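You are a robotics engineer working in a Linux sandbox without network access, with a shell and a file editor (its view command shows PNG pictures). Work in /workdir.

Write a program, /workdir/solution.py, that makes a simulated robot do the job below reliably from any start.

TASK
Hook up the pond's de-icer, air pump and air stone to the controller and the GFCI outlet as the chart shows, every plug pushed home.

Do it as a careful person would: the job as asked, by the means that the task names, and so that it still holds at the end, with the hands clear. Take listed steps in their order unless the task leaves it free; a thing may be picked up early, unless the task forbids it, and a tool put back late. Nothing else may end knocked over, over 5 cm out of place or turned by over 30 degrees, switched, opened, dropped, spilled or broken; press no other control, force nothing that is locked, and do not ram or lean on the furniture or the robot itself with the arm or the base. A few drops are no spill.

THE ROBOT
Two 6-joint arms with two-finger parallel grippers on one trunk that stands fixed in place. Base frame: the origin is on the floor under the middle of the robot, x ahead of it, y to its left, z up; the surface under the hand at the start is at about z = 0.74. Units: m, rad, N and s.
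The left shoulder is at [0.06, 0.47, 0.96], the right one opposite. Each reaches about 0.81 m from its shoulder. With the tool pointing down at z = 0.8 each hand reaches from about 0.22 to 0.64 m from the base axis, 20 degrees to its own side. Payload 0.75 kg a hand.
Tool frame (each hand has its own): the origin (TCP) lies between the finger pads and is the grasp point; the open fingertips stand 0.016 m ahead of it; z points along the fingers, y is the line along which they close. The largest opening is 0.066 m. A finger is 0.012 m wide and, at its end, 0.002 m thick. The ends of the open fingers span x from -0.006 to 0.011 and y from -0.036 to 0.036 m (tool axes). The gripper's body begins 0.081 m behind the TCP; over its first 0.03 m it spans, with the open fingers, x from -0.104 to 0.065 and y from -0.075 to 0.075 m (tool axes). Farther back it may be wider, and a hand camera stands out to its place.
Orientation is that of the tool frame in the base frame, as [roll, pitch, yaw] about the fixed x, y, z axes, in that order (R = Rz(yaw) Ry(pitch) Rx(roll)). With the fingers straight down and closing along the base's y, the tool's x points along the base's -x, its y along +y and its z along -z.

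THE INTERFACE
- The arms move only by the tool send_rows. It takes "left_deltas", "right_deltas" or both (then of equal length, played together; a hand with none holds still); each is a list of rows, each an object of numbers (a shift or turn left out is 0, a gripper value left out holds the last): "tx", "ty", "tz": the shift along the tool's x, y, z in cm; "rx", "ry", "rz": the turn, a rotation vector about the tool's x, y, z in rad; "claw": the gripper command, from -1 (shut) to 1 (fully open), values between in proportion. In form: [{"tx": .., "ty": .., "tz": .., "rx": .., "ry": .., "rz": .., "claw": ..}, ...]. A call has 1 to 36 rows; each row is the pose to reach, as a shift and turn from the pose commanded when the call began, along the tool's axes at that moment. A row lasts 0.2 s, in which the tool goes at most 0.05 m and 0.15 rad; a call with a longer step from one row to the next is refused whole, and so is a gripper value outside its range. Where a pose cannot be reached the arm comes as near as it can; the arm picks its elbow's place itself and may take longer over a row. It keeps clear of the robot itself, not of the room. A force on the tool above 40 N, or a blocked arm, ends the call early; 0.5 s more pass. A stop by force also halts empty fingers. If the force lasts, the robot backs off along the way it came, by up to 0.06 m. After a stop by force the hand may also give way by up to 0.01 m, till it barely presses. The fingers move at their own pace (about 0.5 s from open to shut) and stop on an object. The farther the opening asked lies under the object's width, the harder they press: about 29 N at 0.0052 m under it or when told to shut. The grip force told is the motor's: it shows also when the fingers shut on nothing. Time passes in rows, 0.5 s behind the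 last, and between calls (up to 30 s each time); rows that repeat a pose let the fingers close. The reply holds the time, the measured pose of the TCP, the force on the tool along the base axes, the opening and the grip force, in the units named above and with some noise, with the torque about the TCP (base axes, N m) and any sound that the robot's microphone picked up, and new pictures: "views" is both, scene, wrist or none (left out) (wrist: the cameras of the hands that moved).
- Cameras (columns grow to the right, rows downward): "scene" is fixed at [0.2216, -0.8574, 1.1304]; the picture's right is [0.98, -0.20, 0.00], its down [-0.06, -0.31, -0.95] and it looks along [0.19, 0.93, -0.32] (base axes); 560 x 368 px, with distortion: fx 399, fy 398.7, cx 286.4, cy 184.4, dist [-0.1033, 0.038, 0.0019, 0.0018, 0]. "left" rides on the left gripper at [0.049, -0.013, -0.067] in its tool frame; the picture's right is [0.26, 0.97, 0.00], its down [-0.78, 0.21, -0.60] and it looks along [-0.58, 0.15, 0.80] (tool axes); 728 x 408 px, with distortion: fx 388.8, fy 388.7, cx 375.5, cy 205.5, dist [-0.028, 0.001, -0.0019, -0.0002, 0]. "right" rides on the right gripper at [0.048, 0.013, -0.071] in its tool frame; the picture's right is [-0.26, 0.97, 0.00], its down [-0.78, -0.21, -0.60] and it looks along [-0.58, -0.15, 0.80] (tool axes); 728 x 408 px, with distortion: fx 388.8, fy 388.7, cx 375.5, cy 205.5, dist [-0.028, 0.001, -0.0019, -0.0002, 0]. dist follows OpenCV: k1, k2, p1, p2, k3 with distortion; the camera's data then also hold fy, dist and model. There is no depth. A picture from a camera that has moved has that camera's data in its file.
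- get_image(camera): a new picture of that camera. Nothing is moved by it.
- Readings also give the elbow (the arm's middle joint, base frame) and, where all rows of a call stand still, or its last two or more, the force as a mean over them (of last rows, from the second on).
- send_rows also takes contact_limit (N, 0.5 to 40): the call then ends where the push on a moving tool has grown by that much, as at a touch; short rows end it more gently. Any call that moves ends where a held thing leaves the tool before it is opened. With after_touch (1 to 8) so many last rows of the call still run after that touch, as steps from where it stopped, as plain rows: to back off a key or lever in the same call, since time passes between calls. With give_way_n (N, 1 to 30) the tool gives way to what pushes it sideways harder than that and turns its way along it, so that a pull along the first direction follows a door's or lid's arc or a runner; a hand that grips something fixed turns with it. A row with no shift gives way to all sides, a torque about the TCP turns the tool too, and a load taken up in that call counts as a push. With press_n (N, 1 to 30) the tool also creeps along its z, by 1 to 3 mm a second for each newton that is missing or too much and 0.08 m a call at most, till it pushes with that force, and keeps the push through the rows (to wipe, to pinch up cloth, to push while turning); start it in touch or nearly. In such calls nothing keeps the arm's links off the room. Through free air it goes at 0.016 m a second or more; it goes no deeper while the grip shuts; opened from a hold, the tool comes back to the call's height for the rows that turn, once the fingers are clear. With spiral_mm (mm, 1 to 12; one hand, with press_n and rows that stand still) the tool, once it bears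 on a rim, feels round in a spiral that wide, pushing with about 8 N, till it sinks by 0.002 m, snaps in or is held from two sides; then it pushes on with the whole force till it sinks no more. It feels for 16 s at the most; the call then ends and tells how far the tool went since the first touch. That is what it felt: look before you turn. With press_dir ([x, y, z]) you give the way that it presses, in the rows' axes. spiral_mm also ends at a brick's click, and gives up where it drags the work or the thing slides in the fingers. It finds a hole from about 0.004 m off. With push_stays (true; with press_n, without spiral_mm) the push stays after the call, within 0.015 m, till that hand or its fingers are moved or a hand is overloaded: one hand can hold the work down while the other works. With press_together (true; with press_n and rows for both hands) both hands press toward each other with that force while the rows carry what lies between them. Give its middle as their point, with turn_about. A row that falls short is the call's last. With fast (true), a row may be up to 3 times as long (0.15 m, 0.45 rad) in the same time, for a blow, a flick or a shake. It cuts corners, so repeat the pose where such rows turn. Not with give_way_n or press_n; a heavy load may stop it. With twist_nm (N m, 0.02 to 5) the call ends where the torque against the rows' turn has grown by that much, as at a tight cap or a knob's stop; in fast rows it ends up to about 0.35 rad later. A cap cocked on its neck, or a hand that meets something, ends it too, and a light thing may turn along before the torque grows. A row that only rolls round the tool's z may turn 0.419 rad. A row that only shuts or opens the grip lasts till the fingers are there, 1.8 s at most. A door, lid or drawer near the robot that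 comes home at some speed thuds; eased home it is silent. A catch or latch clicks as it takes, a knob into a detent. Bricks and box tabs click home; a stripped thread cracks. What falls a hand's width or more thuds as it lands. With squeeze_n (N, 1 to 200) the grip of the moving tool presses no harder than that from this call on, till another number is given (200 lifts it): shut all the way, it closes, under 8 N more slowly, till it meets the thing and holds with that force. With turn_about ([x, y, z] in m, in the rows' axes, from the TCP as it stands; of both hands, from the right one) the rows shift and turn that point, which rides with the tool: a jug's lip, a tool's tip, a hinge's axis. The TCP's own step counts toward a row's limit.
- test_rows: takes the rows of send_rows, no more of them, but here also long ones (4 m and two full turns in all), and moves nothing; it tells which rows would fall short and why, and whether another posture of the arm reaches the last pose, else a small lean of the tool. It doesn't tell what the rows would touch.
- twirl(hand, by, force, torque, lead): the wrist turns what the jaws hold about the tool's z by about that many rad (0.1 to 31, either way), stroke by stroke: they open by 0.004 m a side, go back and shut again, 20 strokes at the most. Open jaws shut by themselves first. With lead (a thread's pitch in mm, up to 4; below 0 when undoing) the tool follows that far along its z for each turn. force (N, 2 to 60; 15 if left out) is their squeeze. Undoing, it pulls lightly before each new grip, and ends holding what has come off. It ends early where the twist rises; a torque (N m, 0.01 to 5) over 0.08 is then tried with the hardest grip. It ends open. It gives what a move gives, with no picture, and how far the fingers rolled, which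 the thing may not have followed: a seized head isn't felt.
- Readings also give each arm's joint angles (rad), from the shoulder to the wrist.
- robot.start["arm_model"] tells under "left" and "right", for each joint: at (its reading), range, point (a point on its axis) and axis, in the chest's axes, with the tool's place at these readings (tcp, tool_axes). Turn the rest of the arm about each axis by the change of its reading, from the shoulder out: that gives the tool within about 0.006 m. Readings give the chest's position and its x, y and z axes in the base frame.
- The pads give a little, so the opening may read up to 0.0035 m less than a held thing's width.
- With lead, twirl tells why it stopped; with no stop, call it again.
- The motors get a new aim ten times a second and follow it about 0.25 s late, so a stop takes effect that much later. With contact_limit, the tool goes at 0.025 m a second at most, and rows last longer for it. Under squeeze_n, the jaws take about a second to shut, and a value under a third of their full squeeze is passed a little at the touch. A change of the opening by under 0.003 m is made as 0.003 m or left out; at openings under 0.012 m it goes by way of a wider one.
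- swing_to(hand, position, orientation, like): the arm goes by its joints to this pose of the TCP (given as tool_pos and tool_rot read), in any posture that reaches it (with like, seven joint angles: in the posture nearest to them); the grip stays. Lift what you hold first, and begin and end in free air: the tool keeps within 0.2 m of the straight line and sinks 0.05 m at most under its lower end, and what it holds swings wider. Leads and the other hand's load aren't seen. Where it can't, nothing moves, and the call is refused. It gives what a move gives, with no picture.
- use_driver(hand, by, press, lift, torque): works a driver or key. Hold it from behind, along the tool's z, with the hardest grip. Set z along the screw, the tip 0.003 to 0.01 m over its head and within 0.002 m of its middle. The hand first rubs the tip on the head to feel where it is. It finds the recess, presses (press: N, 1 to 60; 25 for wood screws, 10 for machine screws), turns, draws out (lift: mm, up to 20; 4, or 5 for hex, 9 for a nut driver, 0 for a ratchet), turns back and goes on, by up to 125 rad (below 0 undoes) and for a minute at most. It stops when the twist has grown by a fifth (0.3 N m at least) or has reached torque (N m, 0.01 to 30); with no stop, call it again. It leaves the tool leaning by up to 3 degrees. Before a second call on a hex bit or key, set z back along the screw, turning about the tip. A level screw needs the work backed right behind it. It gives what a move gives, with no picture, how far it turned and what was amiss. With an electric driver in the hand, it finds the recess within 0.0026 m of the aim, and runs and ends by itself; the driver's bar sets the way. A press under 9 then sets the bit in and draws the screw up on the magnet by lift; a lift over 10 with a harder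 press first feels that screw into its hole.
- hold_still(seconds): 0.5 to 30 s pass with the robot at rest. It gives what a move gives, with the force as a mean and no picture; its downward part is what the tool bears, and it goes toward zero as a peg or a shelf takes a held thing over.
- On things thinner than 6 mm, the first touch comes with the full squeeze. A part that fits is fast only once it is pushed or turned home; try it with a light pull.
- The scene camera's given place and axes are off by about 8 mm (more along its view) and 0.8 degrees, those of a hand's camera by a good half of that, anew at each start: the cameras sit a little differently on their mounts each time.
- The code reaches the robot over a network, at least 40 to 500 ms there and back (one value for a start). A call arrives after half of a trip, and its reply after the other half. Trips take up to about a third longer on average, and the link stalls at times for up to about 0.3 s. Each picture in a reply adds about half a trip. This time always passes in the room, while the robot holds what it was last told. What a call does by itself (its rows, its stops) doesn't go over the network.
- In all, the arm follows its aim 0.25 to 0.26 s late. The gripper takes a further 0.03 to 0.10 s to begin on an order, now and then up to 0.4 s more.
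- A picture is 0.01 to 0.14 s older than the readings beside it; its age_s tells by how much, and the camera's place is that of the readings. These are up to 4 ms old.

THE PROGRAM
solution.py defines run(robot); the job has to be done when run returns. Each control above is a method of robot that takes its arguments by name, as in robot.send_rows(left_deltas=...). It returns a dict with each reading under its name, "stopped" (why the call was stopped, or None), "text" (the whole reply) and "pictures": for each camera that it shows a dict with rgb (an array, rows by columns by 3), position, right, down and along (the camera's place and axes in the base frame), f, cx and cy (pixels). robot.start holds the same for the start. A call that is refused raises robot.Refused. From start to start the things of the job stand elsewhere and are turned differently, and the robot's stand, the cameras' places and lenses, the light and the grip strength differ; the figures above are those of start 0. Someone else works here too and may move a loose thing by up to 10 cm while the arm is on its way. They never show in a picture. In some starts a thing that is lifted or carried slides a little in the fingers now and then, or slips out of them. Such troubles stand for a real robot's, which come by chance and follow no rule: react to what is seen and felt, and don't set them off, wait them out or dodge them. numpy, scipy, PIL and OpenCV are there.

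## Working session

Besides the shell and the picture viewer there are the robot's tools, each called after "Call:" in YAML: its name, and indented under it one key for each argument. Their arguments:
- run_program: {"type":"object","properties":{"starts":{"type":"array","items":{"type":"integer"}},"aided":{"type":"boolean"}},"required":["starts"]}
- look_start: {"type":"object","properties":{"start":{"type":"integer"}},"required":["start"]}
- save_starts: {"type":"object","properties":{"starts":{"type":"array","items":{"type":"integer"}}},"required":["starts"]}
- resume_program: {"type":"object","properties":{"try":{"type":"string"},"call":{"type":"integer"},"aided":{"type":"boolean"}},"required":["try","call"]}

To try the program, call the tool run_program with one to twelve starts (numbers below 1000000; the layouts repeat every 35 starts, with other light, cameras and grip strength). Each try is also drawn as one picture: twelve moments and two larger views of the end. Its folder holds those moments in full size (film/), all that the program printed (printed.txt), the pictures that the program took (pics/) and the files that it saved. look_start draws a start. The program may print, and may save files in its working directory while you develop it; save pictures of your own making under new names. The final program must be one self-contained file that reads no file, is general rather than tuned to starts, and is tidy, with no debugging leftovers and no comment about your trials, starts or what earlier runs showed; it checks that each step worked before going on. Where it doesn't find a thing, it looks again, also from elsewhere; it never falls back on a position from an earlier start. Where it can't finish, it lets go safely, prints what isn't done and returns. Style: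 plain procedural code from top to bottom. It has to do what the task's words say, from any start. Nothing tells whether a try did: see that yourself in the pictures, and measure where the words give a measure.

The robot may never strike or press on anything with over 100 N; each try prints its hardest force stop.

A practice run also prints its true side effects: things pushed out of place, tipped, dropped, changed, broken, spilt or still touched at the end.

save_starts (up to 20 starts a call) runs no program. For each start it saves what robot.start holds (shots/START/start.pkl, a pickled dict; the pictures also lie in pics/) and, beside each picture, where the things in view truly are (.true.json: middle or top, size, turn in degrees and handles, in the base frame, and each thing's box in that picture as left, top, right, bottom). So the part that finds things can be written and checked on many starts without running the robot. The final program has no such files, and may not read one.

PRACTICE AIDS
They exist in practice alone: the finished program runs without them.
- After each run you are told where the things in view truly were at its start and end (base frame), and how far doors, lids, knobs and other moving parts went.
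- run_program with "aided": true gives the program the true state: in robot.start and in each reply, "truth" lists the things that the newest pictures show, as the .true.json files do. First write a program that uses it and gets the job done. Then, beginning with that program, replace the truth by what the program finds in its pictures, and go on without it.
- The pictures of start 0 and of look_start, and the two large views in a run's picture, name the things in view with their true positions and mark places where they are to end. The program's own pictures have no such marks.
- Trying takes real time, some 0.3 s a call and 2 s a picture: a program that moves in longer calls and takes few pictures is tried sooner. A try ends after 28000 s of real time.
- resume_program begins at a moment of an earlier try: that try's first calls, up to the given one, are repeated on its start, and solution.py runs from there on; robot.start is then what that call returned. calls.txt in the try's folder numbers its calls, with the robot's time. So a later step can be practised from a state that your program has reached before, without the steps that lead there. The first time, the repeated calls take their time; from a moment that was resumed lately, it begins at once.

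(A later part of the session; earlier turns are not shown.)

```bash
cd /workdir; ls; ls dev runs; cat dev/p1_geom.py
```

```text
dev
pics
runs
shots
solution.py
start0
tmp
dev:
e1.py
e2.py
e3.py
errfit.py
explib.py
fingerfit.py
fingerfit2.py
logger.py
p1_geom.py
p2_move.py
rect.py
sfm.py
t_cal.py
view.py

runs:
002_start1
003_start0
004_start0
004_start12
import cv2
import numpy as np
from scipy.ndimage import map_coordinates
from scipy.optimize import least_squares
from scipy.spatial.transform import Rotation

# ------------------------------------------------------------------ the robot

SIDE = {"left": 1.0, "right": -1.0}
UPPER_ARM = np.array([0.0596, 0.0, 0.3])
FOREARM, HAND = 0.3, 0.1997
LOWEST = np.array([-3.054, -1.815, 0.035, -3.054, -1.832, -3.054])
HIGHEST = np.array([3.054, 1.221, 3.106, 3.054, 2.199, 3.054])
WIDEST = 0.066
UP = np.array([0.0, 0.0, 1.0])

# ----------------------------------------------------------------- the things

# Each socket's mark on the common front of the devices: colour, distance to the
# left of POWER, height over the bench and radius.
MARKS = {
    "de-icer": ("red", 0.305, 0.046, 0.0133),
    "GFCI": ("black", 0.155, 0.0263, 0.0032),
    "HEATER": ("red", 0.055, 0.034, 0.017),
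    "POWER": ("black", 0.0, 0.034, 0.017),
    "PUMP": ("yellow", -0.055, 0.034, 0.017),
    "12 V": ("yellow", -0.150, 0.030, 0.0123),
    "AIR": ("blue", -0.200, 0.030, 0.0123),
    "stone": ("blue", -0.315, 0.0215, 0.0123),
}


# ------------------------------------------------------------------- geometry

def turn(vector):
    return cv2.Rodrigues(np.asarray(vector, float))[0]


def turn_vector(matrix):
    return Rotation.from_matrix(matrix).as_rotvec()


def frame(position=(0, 0, 0), axes=np.eye(3)):
    pose = np.eye(4)
    pose[:3, :3], pose[:3, 3] = axes, position
    return pose


def inverse(pose):
    return frame(-pose[:3, :3].T @ pose[:3, 3], pose[:3, :3].T)


def apply(pose, points):
    return np.asarray(points, float) @ pose[:3, :3].T + pose[:3, 3]


def level(position, heading):
    """A level frame whose x points along the heading."""
    return frame(position, turn(UP * heading))


def wrap(angle):
    return (angle + np.pi) % (2 * np.pi) - np.pi


def tool_at(arm, q):
    """The tool's pose for six joint angles."""
    s = -arm["side"]
    axes = turn([0, 0, s * q[0]]) @ turn([0, q[1], 0])
    position = arm["shoulder"] + axes @ UPPER_ARM
    axes = axes @ turn([0, q[2], 0])
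    position = position + FOREARM * axes[:, 2]
    axes = axes @ turn([0, 0, s * q[3]]) @ turn([0, q[4], 0]) @ turn([0, 0, s * q[5]])
    return frame(position + HAND * axes[:, 2], axes)


def joints_for(arm, pose):
    """The joint angles (elbow up, wrist bent down) for a pose, or None out of reach."""
    s = -arm["side"]
    wrist = pose[:3, 3] - HAND * pose[:3, 2] - arm["shoulder"]
    d, a, b = np.linalg.norm(wrist), np.linalg.norm(UPPER_ARM), FOREARM
    if not 0.05 < d < a + b:
        return None
    bearing = np.arctan2(wrist[1], wrist[0])
    slope = np.arccos(wrist[2] / d)
    upper = slope - np.arccos((a * a + d * d - b * b) / (2 * a * d)) - np.arctan2(UPPER_ARM[0], UPPER_ARM[2])
    fore = slope + np.arccos((b * b + d * d - a * a) / (2 * b * d))
    m = (turn([0, 0, bearing]) @ turn([0, fore, 0])).T @ pose[:3, :3]
    return np.array([s * bearing, upper, fore - upper, s * np.arctan2(m[1, 2], m[0, 2]),
                     np.arccos(np.clip(m[2, 2], -1, 1)), s * np.arctan2(m[2, 1], -m[2, 0])])


def readings(reply, name):
    """One arm's readings from a reply."""
    axes = Rotation.from_euler("xyz", reply[name + "_tool_rot"]).as_matrix()
    return {"read": frame(reply[name + "_tool_pos"], axes),
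            "q": np.delete(np.array(reply[name + "_joint angles"], float), 2),
            "width": reply[name + "_grip_width"],
            "force": np.array(reply[name + "_force"], float)}


def true_tool(arm, state, offsets=None):
    """Where the tool really is: its reading, put right by the joints' offsets."""
    offsets = arm["offsets"] if offsets is None else offsets
    return tool_at(arm, state["q"] + offsets) @ inverse(tool_at(arm, state["q"])) @ state["read"]


def new_arm(start, name):
    state = readings(start, name)
    picture = start["pictures"][name]
    axes = np.column_stack([picture["right"], picture["down"], picture["along"]])
    mount = inverse(state["read"]) @ frame(picture["position"], Rotation.from_matrix(axes).as_matrix())
    shoulder = np.add(start["chest position"], start["arm_model"][name]["point"][1])
    return {"name": name, "side": SIDE[name], "shoulder": shoulder, "offsets": np.zeros(6), "mount": mount,
            "now": state, "aim": state["read"], "shade": None, "wood": None}


# ------------------------------------------------------------------- pictures

def new_view(arm, picture):
    lens = (picture["f"], picture.get("fy", picture["f"]), picture["cx"], picture["cy"],
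            *picture.get("dist", np.zeros(5))[:4])
    return dict(arm["now"], arm=arm, rgb=np.asarray(picture["rgb"]), lens=lens)


def camera_of(view):
    return true_tool(view["arm"], view) @ view["arm"]["mount"]


def pixels(view, camera, points):
    """Columns and rows of points; those behind the camera fall far outside."""
    fx, fy, cx, cy, k1, k2, p1, p2 = view["lens"]
    local = apply(inverse(camera), points)
    depth = np.maximum(local[..., 2], 1e-3)
    x, y = local[..., 0] / depth, local[..., 1] / depth
    r = np.minimum(x * x + y * y, 2.0)
    bend = 1 + k1 * r + k2 * r * r
    x1, y1 = np.clip(x, -2, 2), np.clip(y, -2, 2)
    return np.stack([fx * (x * bend + 2 * p1 * x1 * y1 + p2 * (r + 2 * x1 * x1)) + cx,
                     fy * (y * bend + 2 * p2 * x1 * y1 + p1 * (r + 2 * y1 * y1)) + cy], -1)


def sample(image, at, outside=0.0):
    return map_coordinates(image, [at[..., 1], at[..., 0]], order=1, cval=outside, output=np.float32)


def in_picture(view, at):
    rows, columns = view["rgb"].shape[:2]
    return (at[..., 0] > 1) & (at[..., 0] < columns - 2) & (at[..., 1] > 1) & (at[..., 1] < rows - 2)


def balanced(view):
    """The picture's colours relative to the bench's wood."""
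    image = cv2.GaussianBlur(view["rgb"].astype(np.float32), (0, 0), 0.7) + 4
    return image / view["arm"]["wood"].astype(np.float32)


def likeness(image, colour):
    """How much each pixel has of a colour: about 0 on wood and 1 on the colour itself."""
    r, g, b = image[..., 0], image[..., 1], image[..., 2]
    if colour == "red":
        return (r - np.maximum(g, b)) / r / 0.44
    if colour == "yellow":
        return (np.minimum(r, g) - b) / np.maximum(g, 0.35) / 0.48
    if colour == "blue":
        return (b - np.maximum(r, 0.62 * g)) / np.maximum(b, 0.35) / 0.62
    return (1 - np.maximum(r, g)) / 0.62


def strength(image, colour):
    """Like likeness, but linear in the picture's values, so that blur shifts no edge."""
    weights = {"red": (1.0, -0.7, -0.3), "yellow": (0.5, 0.5, -1.0), "blue": (-0.9, 0.0, 0.9), "black": (-0.7, -0.6, 0.0)}
    return image @ np.float32(weights[colour]) / 0.6


def steps_along(image, at, normals, reach):
    """Where an image falls most steeply along each normal: the offset and the fall."""
    offsets = np.arange(-reach - 1.5, reach + 1.51, 0.25)
    profile = sample(image, at[:, None] + offsets[:, None] * normals[:, None])
    fall = profile[:, :-12] - profile[:, 12:]
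    offsets = offsets[6:-6]
    best = (fall * (1 - 0.3 * (offsets / reach) ** 2)).argmax(1)
    top = fall[np.arange(len(at)), best]
    weight = np.maximum(fall - 0.6 * top[:, None], 0) * (abs(offsets - offsets[best, None]) < 2.6)
    return (weight * offsets).sum(1) / (weight.sum(1) + 1e-9), top


# ---------------------------------------------------------------- the fingers

def finger(width, side, height):
    """A finger's corners in the tool frame, at its tip and so far up:
    front inner, rear inner, rear outer and front outer."""
    y = width / 2 - 0.00015
    tip = np.array([[-0.0013, y, 0.016], [0.0085, y, 0.016], [0.0085, y + 0.002, 0.016], [-0.0013, y + 0.002, 0.016]])
    flare = np.array([[-0.362, 0.1, -1], [0.2, 0.1, -1], [0.2, 0.432, -1], [-0.362, 0.432, -1]])
    return tip * [1, side, 1], (tip + height * flare) * [1, side, 1]


def finger_outline(view, mount):
    """Points on the open fingers' outlines, with outward normals in the picture."""
    points, normals = [], []
    for side in (-1, 1):
        tip, top = finger(view["width"], side, 0.03)
        for a, b, count in ((top[0], tip[0], 14), (tip[0], tip[1], 8), (tip[2], (tip[2] + 2 * top[2]) / 3, 12)):
            line = a + np.linspace(0.15, 0.85, count)[:, None] * (b - a)
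            run = np.gradient(pixels(view, mount, line), axis=0)
            points.append(line)
            normals.append(side * run[:, ::-1] * [1, -1] / np.linalg.norm(run, axis=1, keepdims=True))
    return np.vstack(points), np.vstack(normals)


def nudged(mount, change):
    return frame(mount[:3, 3] + change[:3], turn(change[3:]) @ mount[:3, :3])


def find_fingers(arm, views):
    """Fits the camera's seat on the hand to the fingers, which stay dark in all the views."""
    view = views[-1]
    light = np.percentile([v["rgb"].max(axis=2) for v in views], 75, axis=0).astype(np.float32)
    dark = -np.log(cv2.GaussianBlur(light, (0, 0), 0.7) + 10)
    shifts = np.stack(np.meshgrid(*[np.arange(-80.0, 81, 2)] * 2), -1).reshape(-1, 1, 2)
    best, change = -np.inf, None
    for ahead in np.arange(-0.024, 0.025, 0.003):
        guess = np.r_[arm["mount"][:3, 2] * ahead, 0, 0, 0]
        points, normals = finger_outline(view, nudged(arm["mount"], guess))
        at = pixels(view, nudged(arm["mount"], guess), points) + shifts
        score = np.clip(sample(dark, at - 3 * normals, -4) - sample(dark, at + 3 * normals, -4), -0.5, 0.5).mean(1)
        if score.max() > best:
            best, change = score.max(), guess
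            change[:3] -= arm["mount"][:3, :2] @ shifts[score.argmax(), 0] * (0.097 - ahead) / view["lens"][0]
    for reach in (10, 6, 3):
        points, normals = finger_outline(view, nudged(arm["mount"], change))
        at = pixels(view, nudged(arm["mount"], change), points)
        seen = at + steps_along(-light, at, normals, reach)[0][:, None] * normals

        def misfit(x):
            across = ((pixels(view, nudged(arm["mount"], x), points) - seen) * normals).sum(1)
            return np.r_[across, x[:3] * 30, x[3:] * 100]

        change = least_squares(misfit, change, loss="soft_l1", f_scale=0.5, x_scale=1e-3).x
    fits = np.median(abs(misfit(change)[:-6])) < 0.5
    arm["mount"] = nudged(arm["mount"], change)
    arm["edges"] = (view, points, seen, normals)
    inside, outside = (np.median(sample(light, seen + side * 4 * normals)) for side in (-1, 1))
    shade = cv2.morphologyEx(np.uint8(light < 0.4 * inside + 0.6 * outside), cv2.MORPH_OPEN, np.ones((5, 5)))
    arm["shade"] = cv2.dilate(shade, np.ones((5, 5))) > 0
    return fits


def clear_of_fingers(view):
    """The pixels that the fingers leave free."""
    arm = view["arm"]
    if view["width"] > WIDEST - 0.002:
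        return np.float32(~arm["shade"])
    free = np.ones(arm["shade"].shape, np.float32)
    for side in (-1, 1):
        corners = pixels(view, arm["mount"], np.vstack(finger(view["width"] - 0.0008, side, 0.06)))
        cv2.fillConvexPoly(free, cv2.convexHull(np.int32(corners * 8)), 0, shift=3)
    return free


def find_wood(arm, views):
    """The bench's colour in this arm's camera."""
    spots = np.stack(np.meshgrid(np.arange(0.26, 0.44, 0.01), np.arange(-0.45, 0.45, 0.01), [0.74]), -1).reshape(-1, 3)
    colours = []
    for view in views:
        at = pixels(view, camera_of(view), spots)
        column, row = np.int32(at[sample(clear_of_fingers(view), at) > 0.99]).T
        colours.append(view["rgb"][row, column])
    arm["wood"] = np.median(np.vstack(colours), axis=0) + 4


# ---------------------------------------------- the row of devices, and the arms

def row_frame(x):
    """The row's frame: on the bench under POWER, with x pointing into the sockets."""
    return level(x[:3], x[3])


def mark_at(row, name):
    return apply(row, [0, MARKS[name][1], MARKS[name][2]])


def rings_in(view):
    """Coloured rings with a hole in the middle, as (colour, pixel)."""
    image, found = balanced(view), []
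    for colour in ("red", "yellow", "blue"):
        mask = np.uint8(likeness(image, colour) > 0.55)
        outlines, family = cv2.findContours(mask, cv2.RETR_CCOMP, cv2.CHAIN_APPROX_NONE)
        for hole, links in zip(outlines, family[0] if outlines else []):
            if links[3] < 0 or len(hole) < 8 or cv2.contourArea(outlines[links[3]]) < 120:
                continue
            rim = outlines[links[3]]
            middle, sizes, _ = cv2.fitEllipse(rim)
            area = cv2.contourArea(rim)
            if (abs(area / (np.pi / 4 * sizes[0] * sizes[1]) - 1) < 0.06
                    and 0.025 < cv2.contourArea(hole) / area < 0.4
                    and np.linalg.norm(hole[:, 0].mean(0) - middle) < 0.12 * max(sizes)):
                found.append((colour, hole[:, 0].mean(0)))
    return found


def rough_row(views):
    """The row's place from the rings in the views, with the marks that these are."""
    rings = [(view, colour, at) for view in views for colour, at in rings_in(view)]
    if len(rings) < 4:
        return None, []
    grid = np.stack(np.meshgrid(np.arange(0.40, 0.68, 0.01), np.arange(-0.3, 0.35, 0.01), [0.74],
                                np.arange(-0.3, 0.31, 0.05)), -1).reshape(-1, 4)
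    leftward = np.stack([-np.sin(grid[:, 3]), np.cos(grid[:, 3]), 0 * grid[:, 3]], -1)
    misses = []
    for view, colour, at in rings:
        camera = camera_of(view)
        misses.append({name: np.linalg.norm(pixels(view, camera, grid[:, :3] + leftward * left + UP * high) - at, axis=1)
                       for name, (kind, left, high, _) in MARKS.items() if kind == colour})
    best = sum(np.minimum(np.min(list(miss.values()), axis=0), 90) ** 2 for miss in misses).argmin()
    named = [min(miss, key=lambda name: miss[name][best]) for miss in misses]
    return grid[best], [(view, name, at) for (view, _, at), name, miss in zip(rings, named, misses) if miss[name][best] < 90]


def measure_mark(view, row, name, least=0.6):
    """The pixel of a mark's middle, from its rim near where the row puts it, or None."""
    colour, left, high, radius = MARKS[name]
    camera, free = camera_of(view), clear_of_fingers(view)
    middle = mark_at(row, name)
    sight = middle - camera[:3, 3]
    if not in_picture(view, pixels(view, camera, middle)) or sight @ row[:3, 0] < 0.4 * np.linalg.norm(sight):
        return None
    size = view["lens"][0] * radius / np.linalg.norm(sight)
    if size < 4:
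        return None
    image = strength(balanced(view), colour)
    angles = np.linspace(0, 2 * np.pi, 48, endpoint=False)
    spokes = np.outer(np.cos(angles), row[:3, 1]) + np.outer(np.sin(angles), UP)
    for reach in (np.clip(0.3 * size, 4, 10), 3):
        at = pixels(view, camera, middle + radius * spokes)
        run = np.roll(at, -1, 0) - np.roll(at, 1, 0)
        normals = run[:, ::-1] * [1, -1] / np.linalg.norm(run, axis=1, keepdims=True)
        normals *= np.sign(((at - at.mean(0)) * normals).sum())
        offset, fall = steps_along(image, at, normals, reach)
        seen = at + offset[:, None] * normals
        good = (fall > 0.2) & (sample(free, seen + 3 * normals) > 0.99) & (sample(free, seen - 3 * normals) > 0.99)
        if good.mean() < least:
            return None

        def misfit(x):
            rim = middle + x[0] * row[:3, 1] + x[1] * UP + (radius + x[2]) * spokes[good]
            return np.r_[((pixels(view, camera, rim) - seen[good]) * normals[good]).sum(1), x[2] * 1000]

        fit = least_squares(misfit, np.zeros(3), loss="cauchy", f_scale=0.1 * reach, x_scale=1e-3)
        middle = middle + fit.x[0] * row[:3, 1] + fit.x[1] * UP
    if (abs(fit.fun[:-1]) < 0.6).sum() < least * len(angles) or abs(fit.x[2]) > 0.0005 + 0.04 * radius:
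        return None
    return pixels(view, camera, middle)


def adjust(arms, place, sightings, scale):
    """Fits the row's place, the joints' offsets and the cameras' seats to sightings of marks."""
    def misfit(x):
        row, parts, cameras = row_frame(x), [[(x[2] - 0.74) * 200]], {}
        own = {arm["name"]: x[4 + 12 * i:16 + 12 * i] for i, arm in enumerate(arms)}
        for view, name, at in sightings:
            arm, y = view["arm"], own[view["arm"]["name"]]
            if id(view) not in cameras:
                cameras[id(view)] = true_tool(arm, view, y[:6]) @ nudged(arm["mount"], y[6:])
            parts.append(pixels(view, cameras[id(view)], mark_at(row, name)) - at)
        for arm in arms:
            y, (view, points, seen, normals) = own[arm["name"]], arm["edges"]
            parts.append(((pixels(view, nudged(arm["mount"], y[6:]), points) - seen) * normals).sum(1))
            parts.append(np.r_[y[:6] * [25, 40, 40, 12, 12, 12], y[9:] * 80])
        return np.concatenate(parts)

    start = np.concatenate([place] + [np.r_[arm["offsets"], np.zeros(6)] for arm in arms])
    fit = least_squares(misfit, start, loss="cauchy", f_scale=scale, x_scale=1e-3, max_nfev=25)
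    for i, arm in enumerate(arms):
        y = fit.x[4 + 12 * i:16 + 12 * i]
        arm["offsets"], arm["mount"] = y[:6], nudged(arm["mount"], y[6:])
    return fit.x[:4], np.linalg.norm(fit.fun[1:1 + 2 * len(sightings)].reshape(-1, 2), axis=1)


def calibrate(arms, views):
    """The row's frame, with the arms calibrated on it; None if the views don't tell it."""
    place, sightings = rough_row(views)
    if place is None:
        return None, []
    for scale in (20, 3):
        place, misses = adjust(arms, place, sightings, scale)
    sightings = [(view, name, measure_mark(view, row_frame(place), name)) for view in views for name in MARKS]
    sightings = [s for s in sightings if s[2] is not None]
    if len(sightings) < 6:
        return None, []
    place, misses = adjust(arms, place, sightings, 1.0)
    return row_frame(place), [s for s, miss in zip(sightings, misses) if miss < 2]
```

```bash
cd /workdir; cat dev/p2_move.py dev/e3.py dev/logger.py dev/view.py
```

```text
# --------------------------------------------------------------------- moving

def hand_axes(heading, tilt, lean=0.0):
    """The tool pointing down, its camera at the back: tilted towards the heading, leaning about it."""
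    return turn(UP * heading) @ turn([lean, 0, 0]) @ turn([0, -tilt, 0]) @ np.diag([-1.0, 1.0, -1.0])


def comfort(q):
    """How far (rad) a posture stays from the joints' ends and from a straight wrist."""
    if q is None:
        return -1.0
    return min((q - LOWEST).min(), (HIGHEST - q).min(), q[4] - 0.12)


def posture(arm, pose):
    """The joint readings at which the tool truly has this pose, or None."""
    q = joints_for(arm, pose)
    return None if q is None else q - arm["offsets"]


def tool_now(arm):
    return true_tool(arm, arm["now"])


def between(a, b, t):
    return frame(a[:3, 3] + t * (b[:3, 3] - a[:3, 3]), a[:3, :3] @ turn(t * turn_vector(a[:3, :3].T @ b[:3, :3])))


def apart(a, b):
    return np.linalg.norm(a[:3, 3] - b[:3, 3]), np.linalg.norm(turn_vector(a[:3, :3].T @ b[:3, :3]))


def route(arm, goal, pace):
    """Commanded poses from the present one to a goal: the TCP goes straight, and the
    hand turns as the joints would, so that the wrist passes no singular posture."""
    start = arm["aim"]
    q0, q1 = joints_for(arm, start), joints_for(arm, goal)
    q0 = arm["now"]["q"] if q0 is None else q0
    length, angle = apart(start, goal)
    if q1 is None or (length < 0.03 and angle < 0.1):
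        count = int(max(length / pace, angle / 0.1)) + 1
        return [between(start, goal, (i + 1) / count) for i in range(count)]
    shares = np.linspace(0, 1, 41)
    swung = [tool_at(arm, q0 + t * (q1 - q0)) for t in shares]
    poses = [frame(start[:3, 3] + t * (goal[:3, 3] - start[:3, 3]), pose[:3, :3]) for t, pose in zip(shares, swung)]
    if min(comfort(joints_for(arm, pose)) for pose in poses) < min(comfort(q0), comfort(q1), 0.1) - 0.05:
        poses = swung
    poses[0], poses[-1] = start, goal
    gone = np.cumsum([0] + [max(np.divide(apart(a, b), (pace, 0.12))) + 1e-9 for a, b in zip(poses, poses[1:])])
    places = np.interp(np.linspace(0, gone[-1], int(gone[-1]) + 2)[1:], gone, np.arange(41))
    return [between(poses[min(int(p), 39)], poses[min(int(p), 39) + 1], p - min(int(p), 39)) for p in places]


def command(robot, arm, poses, opening=None, look=False, **options):
    """Sends poses as rows. Returns the reply, with the hand's view under "view" if asked for."""
    name = arm["name"]
    for first in range(0, len(poses), 20):
        part, rows = poses[first:first + 20], []
        for pose in part:
            step = inverse(arm["aim"]) @ pose
            numbers = np.r_[100 * step[:3, 3], turn_vector(step[:3, :3])]
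            rows.append(dict(zip(("tx", "ty", "tz", "rx", "ry", "rz"), map(float, numbers))))
            if opening is not None:
                rows[-1]["claw"] = float(np.clip(2 * opening / WIDEST - 1, -1, 1))
        views = "wrist" if look and first + 20 >= len(poses) else "none"
        reply = dict(robot.send_rows(**{name + "_deltas": rows}, views=views, **options))
        arm["now"] = readings(reply, name)
        reply["short"] = bool(reply["stopped"]) or any("out of reach" in key for key in reply)
        arm["aim"] = arm["now"]["read"] if reply["short"] else part[-1]
        if reply["short"]:
            break
    if look:
        pictures = reply.get("pictures") or {}
        picture = pictures[name] if name in pictures else robot.get_image(camera=name)["pictures"][name]
        reply["view"] = new_view(arm, picture)
    return reply


def move(robot, arm, pose, opening=None, look=False, pace=0.04, **options):
    """Takes the tool to a true pose, as near as the joints' friction lets it come."""
    q = posture(arm, pose)
    poses = route(arm, pose if q is None else tool_at(arm, q), pace)
    return command(robot, arm, poses + poses[-1:] * (2 if look else 0), opening, look, **options)


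def park(robot, arm):
    """Takes the open hand up and out of the other one's way."""
    move(robot, arm, frame((0.30, arm["side"] * 0.50, 1.05), hand_axes(0, -0.1)), opening=WIDEST)


# ------------------------------------------------------------------ the survey

# Poses of the left hand (x, y, z, and heading, tilt and lean in degrees) that show the
# bench and the sockets; the right hand takes their mirror images.
BENCH_LOOKS = [(0.26, 0.46, 1.02, 0, -15, 0), (0.26, 0.27, 1.02, 0, -15, 0), (0.26, 0.08, 1.02, 0, -15, 0)]
ROW_LOOKS = [(0.36, 0.03, 0.88, -10, 30, -10), (0.36, 0.04, 0.86, 35, 18, 0), (0.39, 0.16, 0.84, 0, 20, -12),
             (0.36, 0.30, 0.87, -50, 10, 0), (0.39, 0.30, 0.84, 5, 10, 10), (0.37, 0.20, 0.88, 45, 25, -10)]


def look_from(robot, arm, x, y, z, heading, tilt, lean):
    side = arm["side"]
    axes = hand_axes(*np.radians([side * heading, tilt, side * lean]))
    return move(robot, arm, frame((x, side * y, z), axes), opening=WIDEST, look=True)["view"]


def survey(robot, arms):
    """Looks round with both hands and calibrates them. Returns the row's frame and the views."""
    views = []
    for arm in arms:
        park(robot, arm)
    for arm in arms:
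        own = [look_from(robot, arm, *pose) for pose in BENCH_LOOKS + ROW_LOOKS]
        park(robot, arm)
        find_fingers(arm, own)
        find_wood(arm, own)
        views += own
    row, sightings = calibrate(arms, views)
    return row, views, sightings


def extra(r):
    return {k: v for k, v in r.items() if not k.startswith(('left_', 'right_', 'chest', 'left joints', 'right joints')) and k not in ('text', 'pictures', 'truth', 'view', 'short', 'time_s') and v is not None}

def crude(robot, arm, pose, n=4):
    move(robot, arm, pose)
    for i in range(n):
        e = pose @ inverse(tool_now(arm)); now = tool_now(arm)
        a = frame(arm['aim'][:3, 3] + pose[:3, 3] - now[:3, 3], e[:3, :3] @ arm['aim'][:3, :3])
        command(robot, arm, [a])
    print('   left', np.round((tool_now(arm)[:3, 3] - pose[:3, 3]) * 1e3, 1))

def run(robot):
    np.set_printoptions(precision=2, suppress=True, linewidth=170)
    D = np.radians
    arms = [new_arm(robot.start, n) for n in SIDE]; left, right = arms
    things = robot.start['truth']
    things = things['things'] if isinstance(things, dict) else things
    TAG[0] = 'survey'
    row, views, S = survey(robot, arms)
    print(row[:3, 3] * 1e3, np.degrees(turn_vector(row[:3, :3])), len(S), [(np.degrees(a['offsets']), a['mount'][:3, 3] * 1e3) for a in arms])
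    pickle.dump((row, [(a['offsets'], a['mount'], a['wood'], a['shade']) for a in arms]), open('cal.pkl', 'wb'))
    # close-ups of the plugs
    for arm, name, c, yaw in ((left, 'mains', (0.478, 0.487), 87), (left, 'red', (0.418, 0.525), 90), (left, 'iec', (0.461, 0.117), -93), (right, 'yellow', (0.491, -0.383), -87), (right, 'blue', (0.314, -0.299), -77)):
        TAG[0] = name
        for heading, tilt, dist in ((0, -30, 0.04), (0, 20, 0.045), (yaw, 15, 0.04), (-yaw, 10, 0.04)):
            if name == 'iec' and tilt < 0: tilt = 0
            A = hand_axes(D(heading), D(tilt)); sight = A @ np.array([-0.5, 0, 0.86])
            pose = frame(np.r_[c, 0.75] - sight * dist / -sight[2], A)
            if comfort(posture(arm, pose)) < 0.02: print('skip', name, heading); continue
            up = frame(pose[:3, 3] + [0, 0, 0.10], A)
            move(robot, arm, up); r = move(robot, arm, pose, look=True); move(robot, arm, up)
            if extra(r): print(extra(r))
        if name in ('iec', 'blue'): park(robot, arm)
    # small steps
    TAG[0] = 'steps'
    arm = left
    pose = frame((0.44, 0.15, 0.85), hand_axes(0, D(20))); move(robot, arm, pose)
    r = robot.swing_to(hand='left', position=[0.44, 0.15, 0.85], orientation=list(map(float, Rotation.from_matrix(pose[:3, :3]).as_euler('xyz'))))
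    arm['now'] = readings(r, 'left'); arm['aim'] = pose; q0 = joints_for(arm, pose)
    for k in list(range(1, 11)) + list(range(9, -11, -1)) + list(range(-9, 1)) + [0, 0, 0]:
        q = q0 + 0.003 * k * np.array([1, 1, -1, 1, 1, 1])
        command(robot, arm, [tool_at(arm, q)]); LOG[-1]['qc'] = q
    # grasp
    TAG[0] = 'grasp'
    tilt = D(20); plug = level((0.416, 0.093, 0.749), D(-90))
    grasp = plug @ frame((-0.0035, 0, 0.0179 + 0.001 - 0.009), hand_axes(0, tilt))
    move(robot, arm, frame(grasp[:3, 3] + [0, 0, 0.12], grasp[:3, :3]), opening=0.034)
    move(robot, arm, frame(grasp[:3, 3] + [0, 0, 0.035], grasp[:3, :3]), look=True)
    crude(robot, arm, frame(grasp[:3, 3] + [0, 0, 0.012], grasp[:3, :3]), 3)
    crude(robot, arm, grasp, 3)
    r = command(robot, arm, [arm['aim']] * 4, opening=0, look=True); print(r['text']); print(r.get('truth'))
    hold = inverse(tool_now(arm)) @ plug
    up = frame(grasp[:3, 3] + [0, 0, 0.05], grasp[:3, :3])
    r = move(robot, arm, up, look=True, pace=0.015); print(extra(r), r['left_grip_width'], r['left_grasp_force'])
    TAG[0] = 'insert'
    sock = frame(mark_at(row, 'HEATER'), row[:3, :3])
    at = lambda d, h=0: sock @ frame((-d, 0, h)) @ inverse(hold)
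    move(robot, arm, at(0.075, 0.02), look=True, pace=0.02)
    crude(robot, arm, at(0.05)); command(robot, arm, [arm['aim']], look=True)
    crude(robot, arm, at(0.036)); command(robot, arm, [arm['aim']], look=True)
    for i in range(24):
        a = arm['aim'].copy(); a[:3, 3] += row[:3, 0] * 0.002
        r = command(robot, arm, [a], look=i % 6 == 5)
        print(i, apply(inverse(sock), (tool_now(arm) @ hold)[:3, 3]) * 1e3, arm['now']['force'], arm['now']['width'], extra(r))
        if r['short'] or abs(arm['now']['force'][0]) > 33: break
    print(r['text'])
    TAG[0] = 'release'
    r = command(robot, arm, [arm['now']['read']] * 3); r = command(robot, arm, [arm['aim']] * 3, opening=0.03, look=True); print(extra(r))
    a = tool_now(arm); move(robot, arm, frame(a[:3, 3] + [-0.01, 0, 0.04], a[:3, :3]), pace=0.015)
    r = move(robot, arm, frame(a[:3, 3] + [-0.05, 0.03, 0.05], hand_axes(D(-30), D(20))), opening=WIDEST, look=True); print(r.get('truth'))


# ---- development only
import pickle
LOG = []
TAG = ['']


class Spy:
    def __init__(self, robot):
        self.robot, self.Refused, self.start = robot, robot.Refused, robot.start
        self.keep('start', {}, robot.start)

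    def keep(self, name, args, r):
        d = {k: v for k, v in r.items() if k != 'pictures'}
        d['pictures'] = {}
        for c, p in (r.get('pictures') or {}).items():
            p = dict(p)
            p['png'] = cv2.imencode('.png', np.asarray(p.pop('rgb'))[:, :, ::-1])[1].tobytes()
            d['pictures'][c] = p
        d.update(call=name, args=args, tag=TAG[0])
        LOG.append(d)
        return r

    def __getattr__(self, name):
        return lambda **k: self.keep(name, k, getattr(self.robot, name)(**k))


_run = run


def run(robot):
    try:
        _run(Spy(robot))
    finally:
        pickle.dump(LOG, open('log.pkl', 'wb'))
import pickle, cv2, numpy as np, sys
def load(run):
    L=pickle.load(open(f'/workdir/runs/{run}/log.pkl','rb'))
    for d in L:
        for c,p in d['pictures'].items():
            if 'png' in p: p['rgb']=cv2.imdecode(np.frombuffer(p['png'],np.uint8),1)[:,:,::-1].copy()
    return L
def sheet(ims,cols,out,scale=1):
    ims=[cv2.resize(i,None,fx=scale,fy=scale,interpolation=cv2.INTER_AREA if scale<1 else cv2.INTER_CUBIC) for i in ims]
    H=max(i.shape[0] for i in ims); W=max(i.shape[1] for i in ims)
    ims=[np.pad(i,((0,H-i.shape[0]),(0,W-i.shape[1]),(0,0))) for i in ims]
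    while len(ims)%cols: ims.append(np.zeros_like(ims[0]))
    cv2.imwrite(out,np.vstack([np.hstack(ims[j:j+cols]) for j in range(0,len(ims),cols)]))
if __name__=='__main__':
    L=load(sys.argv[1]); ims=[]
    for i in map(int,sys.argv[4:]):
        for c,p in L[i]['pictures'].items():
            im=(p['rgb'][::-1,::-1,::-1] if c!='scene' else p['rgb'][:,:,::-1]).copy()
            cv2.putText(im,f"{i} {L[i]['tag']}",(5,18),0,.6,(0,255,255),1); ims.append(im)
    sheet(ims,int(sys.argv[2]),'/workdir/tmp/v.png',float(sys.argv[3]))
```

Call:
run_program:
  starts: [0]
  aided: true

```text
start 0: the program ran to its end; ended at 344 s after 187 calls; force stops 0; side effects: none; picture: runs/005_start0/film.png
truly, at the start (base frame, m): red lead middle [0.404, 0.309, 0.744]; red plug middle [0.418, 0.525, 0.749], turned 0.0 degrees; red plug middle [0.416, 0.093, 0.749], turned 180.0 degrees; black lead middle [0.466, 0.3, 0.744]; black plug middle [0.478, 0.487, 0.752], turned -3.0 degrees; black plug middle [0.461, 0.117, 0.749], turned 177.0 degrees; blue hose middle [0.263, -0.134, 0.743]; blue plug middle [0.234, 0.035, 0.747], turned 13.0 degrees; blue plug middle [0.314, -0.299, 0.747], turned -167.0 degrees; yellow lead middle [0.48, -0.218, 0.743]; yellow plug middle [0.475, -0.054, 0.746], turned 3.0 degrees; yellow plug middle [0.491, -0.383, 0.746], turned -177.0 degrees
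truly, at the end (base frame, m): red lead middle [0.369, 0.239, 0.75]; red plug middle [0.385, 0.442, 0.749], turned -13.0 degrees; red plug middle [0.486, 0.105, 0.777], turned -90.0 degrees; black lead middle [0.466, 0.3, 0.744]; black plug middle [0.462, 0.117, 0.749], turned 177.0 degrees; blue hose middle [0.263, -0.134, 0.743]; blue plug middle [0.234, 0.035, 0.747], turned 13.0 degrees; blue plug middle [0.314, -0.299, 0.747], turned -167.0 degrees; yellow lead middle [0.48, -0.218, 0.743]; yellow plug middle [0.475, -0.054, 0.746], turned 3.0 degrees; yellow plug middle [0.491, -0.383, 0.746], turned -177.0 degrees; chart middle [0.77, 0.02, 0.873], turned -90.0 degrees
bow: [0.247, 0.2819, 1.1131]
right_tool_pos: [0.2907, -0.4988, 1.0493]
right_tool_rot: [3.112, -0.134, -3.138]
right_force: [-0.2, 0.7, 1.3]
right_ft_torque: [-0.03, -0.03, 0.02]
right_grip_width: 0.066
right_grasp_force: 0.1
right_joint angles: [-0.134, -0.326, 0.0, 1.951, 0.01, 1.655, -0.136]
right_elbow: [0.0212, -0.465, 1.2631]
left joints allow a turn about the tool's z of: [3.84, -2.094]
chest position: [-0.0006, 0.0002, 0.96]
chest axes: [[1.0, 0.0, 0.0006], [0.0, 1.0, -0.0003], [-0.0006, 0.0003, 1.0]]
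{}
[{'name': 'red lead', 'centre': [0.369, 0.239, 0.75], 'corners': [[0.462, 0.105, 0.775], [0.38, 0.419, 0.749], [0.38, 0.419, 0.749], [0.414, 0.117, 0.764]], 'top_z': 0.775}, {'name': 'red plug', 'centre': [0.385, 0.442, 0.749], 'size': [0.018, 0.018, 0.052], 'yaw': -13.0, 'tilt': 90, 'foot_top_z': [0.739, 0.76]}, {'name': 'red plug', 'centre': [0.486, 0.105, 0.777], 'size': [0.018, 0.018, 0.052], 'yaw': -90.0, 'tilt': 93, 'foot_top_z': [0.765, 0.788]}, {'name': 'black lead', 'centre': [0.466, 0.3, 0.744], 'corners': [[0.477, 0.459, 0.752], [0.477, 0.459, 0.752], [0.463, 0.141, 0.749], [0.463, 0.141, 0.749]], 'top_z': 0.753}, {'name': 'black plug', 'centre': [0.478, 0.487, 0.752], 'size': [0.025, 0.024, 0.06], 'yaw': -3.0, 'tilt': 90, 'foot_top_z': [0.74, 0.764]}, {'name': 'black plug', 'centre': [0.462, 0.117, 0.749], 'size': [0.022, 0.018, 0.052], 'yaw': 177.0, 'tilt': 90, 'foot_top_z': [0.74, 0.758]}, {'name': 'blue hose', 'centre': [0.263, -0.134, 0.743], 'corners': [[0.308, -0.275, 0.747], [0.24, 0.011, 0.747], [0.24, 0.011, 0.747], [0.308, -0.275, 0.747]], 'top_z': 0.747}, {'name': 'blue plug', 'centre': [0.234, 0.035, 0.747], 'size': [0.015, 0.015, 0.053], 'yaw': 13.0, 'tilt': 90, 'foot_top_z': [0.74, 0.755]}, {'name': 'blue plug', 'centre': [0.314, -0.299, 0.747], 'size': [0.015, 0.015, 0.053], 'yaw': -167.0, 'tilt': 90, 'foot_top_z': [0.74, 0.755]}, {'name': 'yellow lead', 'centre': [0.48, -0.218, 0.743], 'corners': [[0.49, -0.36, 0.746], [0.476, -0.077, 0.746], [0.476, -0.077, 0.746], [0.49, -0.36, 0.746]], 'top_z': 0.746}, {'name': 'yellow plug', 'centre': [0.475, -0.054, 0.746], 'size': [0.013, 0.013, 0.05], 'yaw': 3.0, 'tilt': 90, 'foot_top_z': [0.739, 0.754]}, {'name': 'yellow plug', 'centre': [0.491, -0.383, 0.746], 'size': [0.013, 0.013, 0.05], 'yaw': -177.0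, 'tilt': 90, 'foot_top_z': [0.739, 0.754]}, {'name': 'chart', 'centre': [0.77, 0.02, 0.873], 'size': [0.42, 0.193, 0.265], 'yaw': -90.0, 'tilt': 0, 'foot_top_z': [0.74, 1.005]}]
```

```bash
cd /workdir; cut -c1-260 runs/005_start0/printed.txt | head -120
```

```text
[510.16  50.23 741.57] [0.   0.   0.04] 42 [(array([-0.74, -0.08,  0.23,  2.02, -1.52,  0.99]), array([ 49.99, -13.21, -83.13])), (array([ 0.33,  0.18,  0.25, -0.39, -2.47,  0.12]), array([ 45.4 ,  13.18, -63.84]))]
   left [-1.8  0.9 -4.5]
   left [-0.7 -1.2 -0.9]
time_s: 290.3
left_tool_pos: [0.4084, 0.0948, 0.7568]
left_tool_rot: [-3.14, 0.321, 1.501]
left_force: [-2.5, 2.1, 1.4]
left_mean force: [-2.18, 1.98, 1.42]
left_ft_torque: [0.04, 0.03, -0.05]
left_grip_width: 0.0168
left_grasp_force: 29.2
left_joint angles: [0.724, 0.733, 0.0, 1.553, 0.403, 0.698, -1.206]
left_elbow: [0.2439, 0.3081, 1.143]
right_tool_pos: [0.2907, -0.4987, 1.0495]
right_tool_rot: [3.112, -0.134, -3.138]
right_force: [-0.7, 0.2, -0.3]
right_mean force: [-0.04, -0.12, -0.03]
right_ft_torque: [-0.04, 0.01, 0.03]
right_grip_width: 0.066
right_grasp_force: 0.0
right_joint angles: [-0.134, -0.326, 0.0, 1.951, 0.01, 1.655, -0.136]
right_elbow: [0.02, -0.4649, 1.2631]
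left joints allow a turn about the tool's z of: [1.745, -4.189]
chest position: [-0.0, 0.0, 0.9598]
chest axes: [[1.0, 0.0, 0.0], [0.0, 1.0, 0.0], [0.0, 0.0, 1.0]]
[{'name': 'red lead', 'centre': [0.403, 0.309, 0.744], 'corners': [[0.41, 0.116, 0.749], [0.417, 0.501, 0.749], [0.417, 0.501, 0.749], [0.41, 0.116, 0.749]], 'top_z': 0.749}, {'name': 'red plug', 'centre': [0.417, 0.525, 0.749], 'size': [0.018, 0.018, 0.052], 
{} 0.0168 29.1
   left [ 0.3 -1.3  1.1]
   left [-1.9  2.7 -5.2]
0 [-37.95   2.53  -4.66] [-1.7  1.7 -1.5] 0.0168 {}
1 [-37.27   3.39  -4.67] [-2.1  1.9 -1.6] 0.0168 {}
2 [-32.95   3.38  -1.81] [-3.8  3.4 -0.1] 0.0168 {}
3 [-31.01   1.94   0.49] [-3.6  4.7 -0.1] 0.0168 {}
4 [-29.17   1.62   2.2 ] [-5.3  4.   0.3] 0.0168 {}
5 [-26.01   1.27   3.53] [-4.8  4.7  0. ] 0.0168 {}
6 [-25.3    0.61   2.53] [-5.5  4.5  0.5] 0.0168 {}
7 [-24.32   0.34   2.69] [-7.8  6.6  2. ] 0.0168 {}
8 [-23.91   0.35   2.82] [-8.2  6.7  1. ] 0.0168 {}
9 [-23.13   0.33   2.93] [-10.1   7.9   2.2] 0.0168 {}
10 [-22.22   0.15   2.92] [-11.7   8.3   3.5] 0.0168 {}
11 [-20.94  -0.03   2.81] [-13.2  11.1   4.9] 0.0168 {}
12 [-20.27  -0.09   2.68] [-13.8  11.3   5.2] 0.0168 {}
13 [-19.66  -0.48   1.61] [-15.9  12.7   6.5] 0.0168 {}
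14 [-19.49  -0.58   1.19] [-17.5  13.3   6.8] 0.0168 {}
15 [-18.94  -0.35   0.65] [-21.1  15.    8.3] 0.0168 {}
16 [-18.78  -0.47   0.32] [-22.7  17.4   9.7] 0.0168 {}
17 [-18.77  -0.67  -0.24] [-23.7  17.7  10.5] 0.0168 {}
18 [-18.31  -0.68  -0.67] [-25.4  18.6  11.6] 0.0168 {}
19 [-17.01  -0.85  -1.18] [-25.7  18.5  10.7] 0.0168 {}
20 [-14.73  -0.56  -2.7 ] [-26.5  19.2  10.3] 0.0168 {}
21 [-13.31  -0.52  -2.98] [-26.4  20.3   9.4] 0.0168 {}
22 [-11.71  -0.64  -3.56] [-27.8  19.8   9.3] 0.0168 {}
23 [-10.68  -0.45  -3.96] [-27.3  19.3   9.1] 0.0168 {}
time_s: 336.2
left_tool_pos: [0.4959, 0.105, 0.7822]
left_tool_rot: [3.07, 0.313, 3.075]
left_force: [-27.3, 19.3, 9.1]
left_ft_torque: [0.01, -0.01, 0.17]
left_grip_width: 0.0168
left_grasp_force: 29.0
left_joint angles: [0.787, 0.852, 0.0, 1.208, -0.328, 0.92, 0.909]
left_elbow: [0.247, 0.2819, 1.1131]
right_tool_pos: [0.2907, -0.4988, 1.0493]
right_tool_rot: [3.112, -0.134, -3.138]
right_force: [-0.2, 0.7, 1.3]
right_ft_torque: [-0.03, -0.03, 0.02]
right_grip_width: 0.066
right_grasp_force: 0.1
right_joint angles: [-0.134, -0.326, 0.0, 1.951, 0.01, 1.655, -0.136]
right_elbow: [0.0212, -0.465, 1.2631]
left joints allow a turn about the tool's z of: [3.84, -2.094]
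chest position: [-0.0006, 0.0002, 0.96]
chest axes: [[1.0, 0.0, 0.0006], [0.0, 1.0, -0.0003], [-0.0006, 0.0003, 1.0]]
{}
[{'name': 'red lead', 'centre': [0.369, 0.239, 0.75], 'corners': [[0.462, 0.105, 0.775], [0.38, 0.419, 0.749], [0.38, 0.419, 0.749], [0.414, 0.117, 0.764]], 'top_z': 0.775}, {'name': 'red plug', 'centre': [0.385, 0.442, 0.749], 'size': [0.018, 0.018, 0.052], '
```

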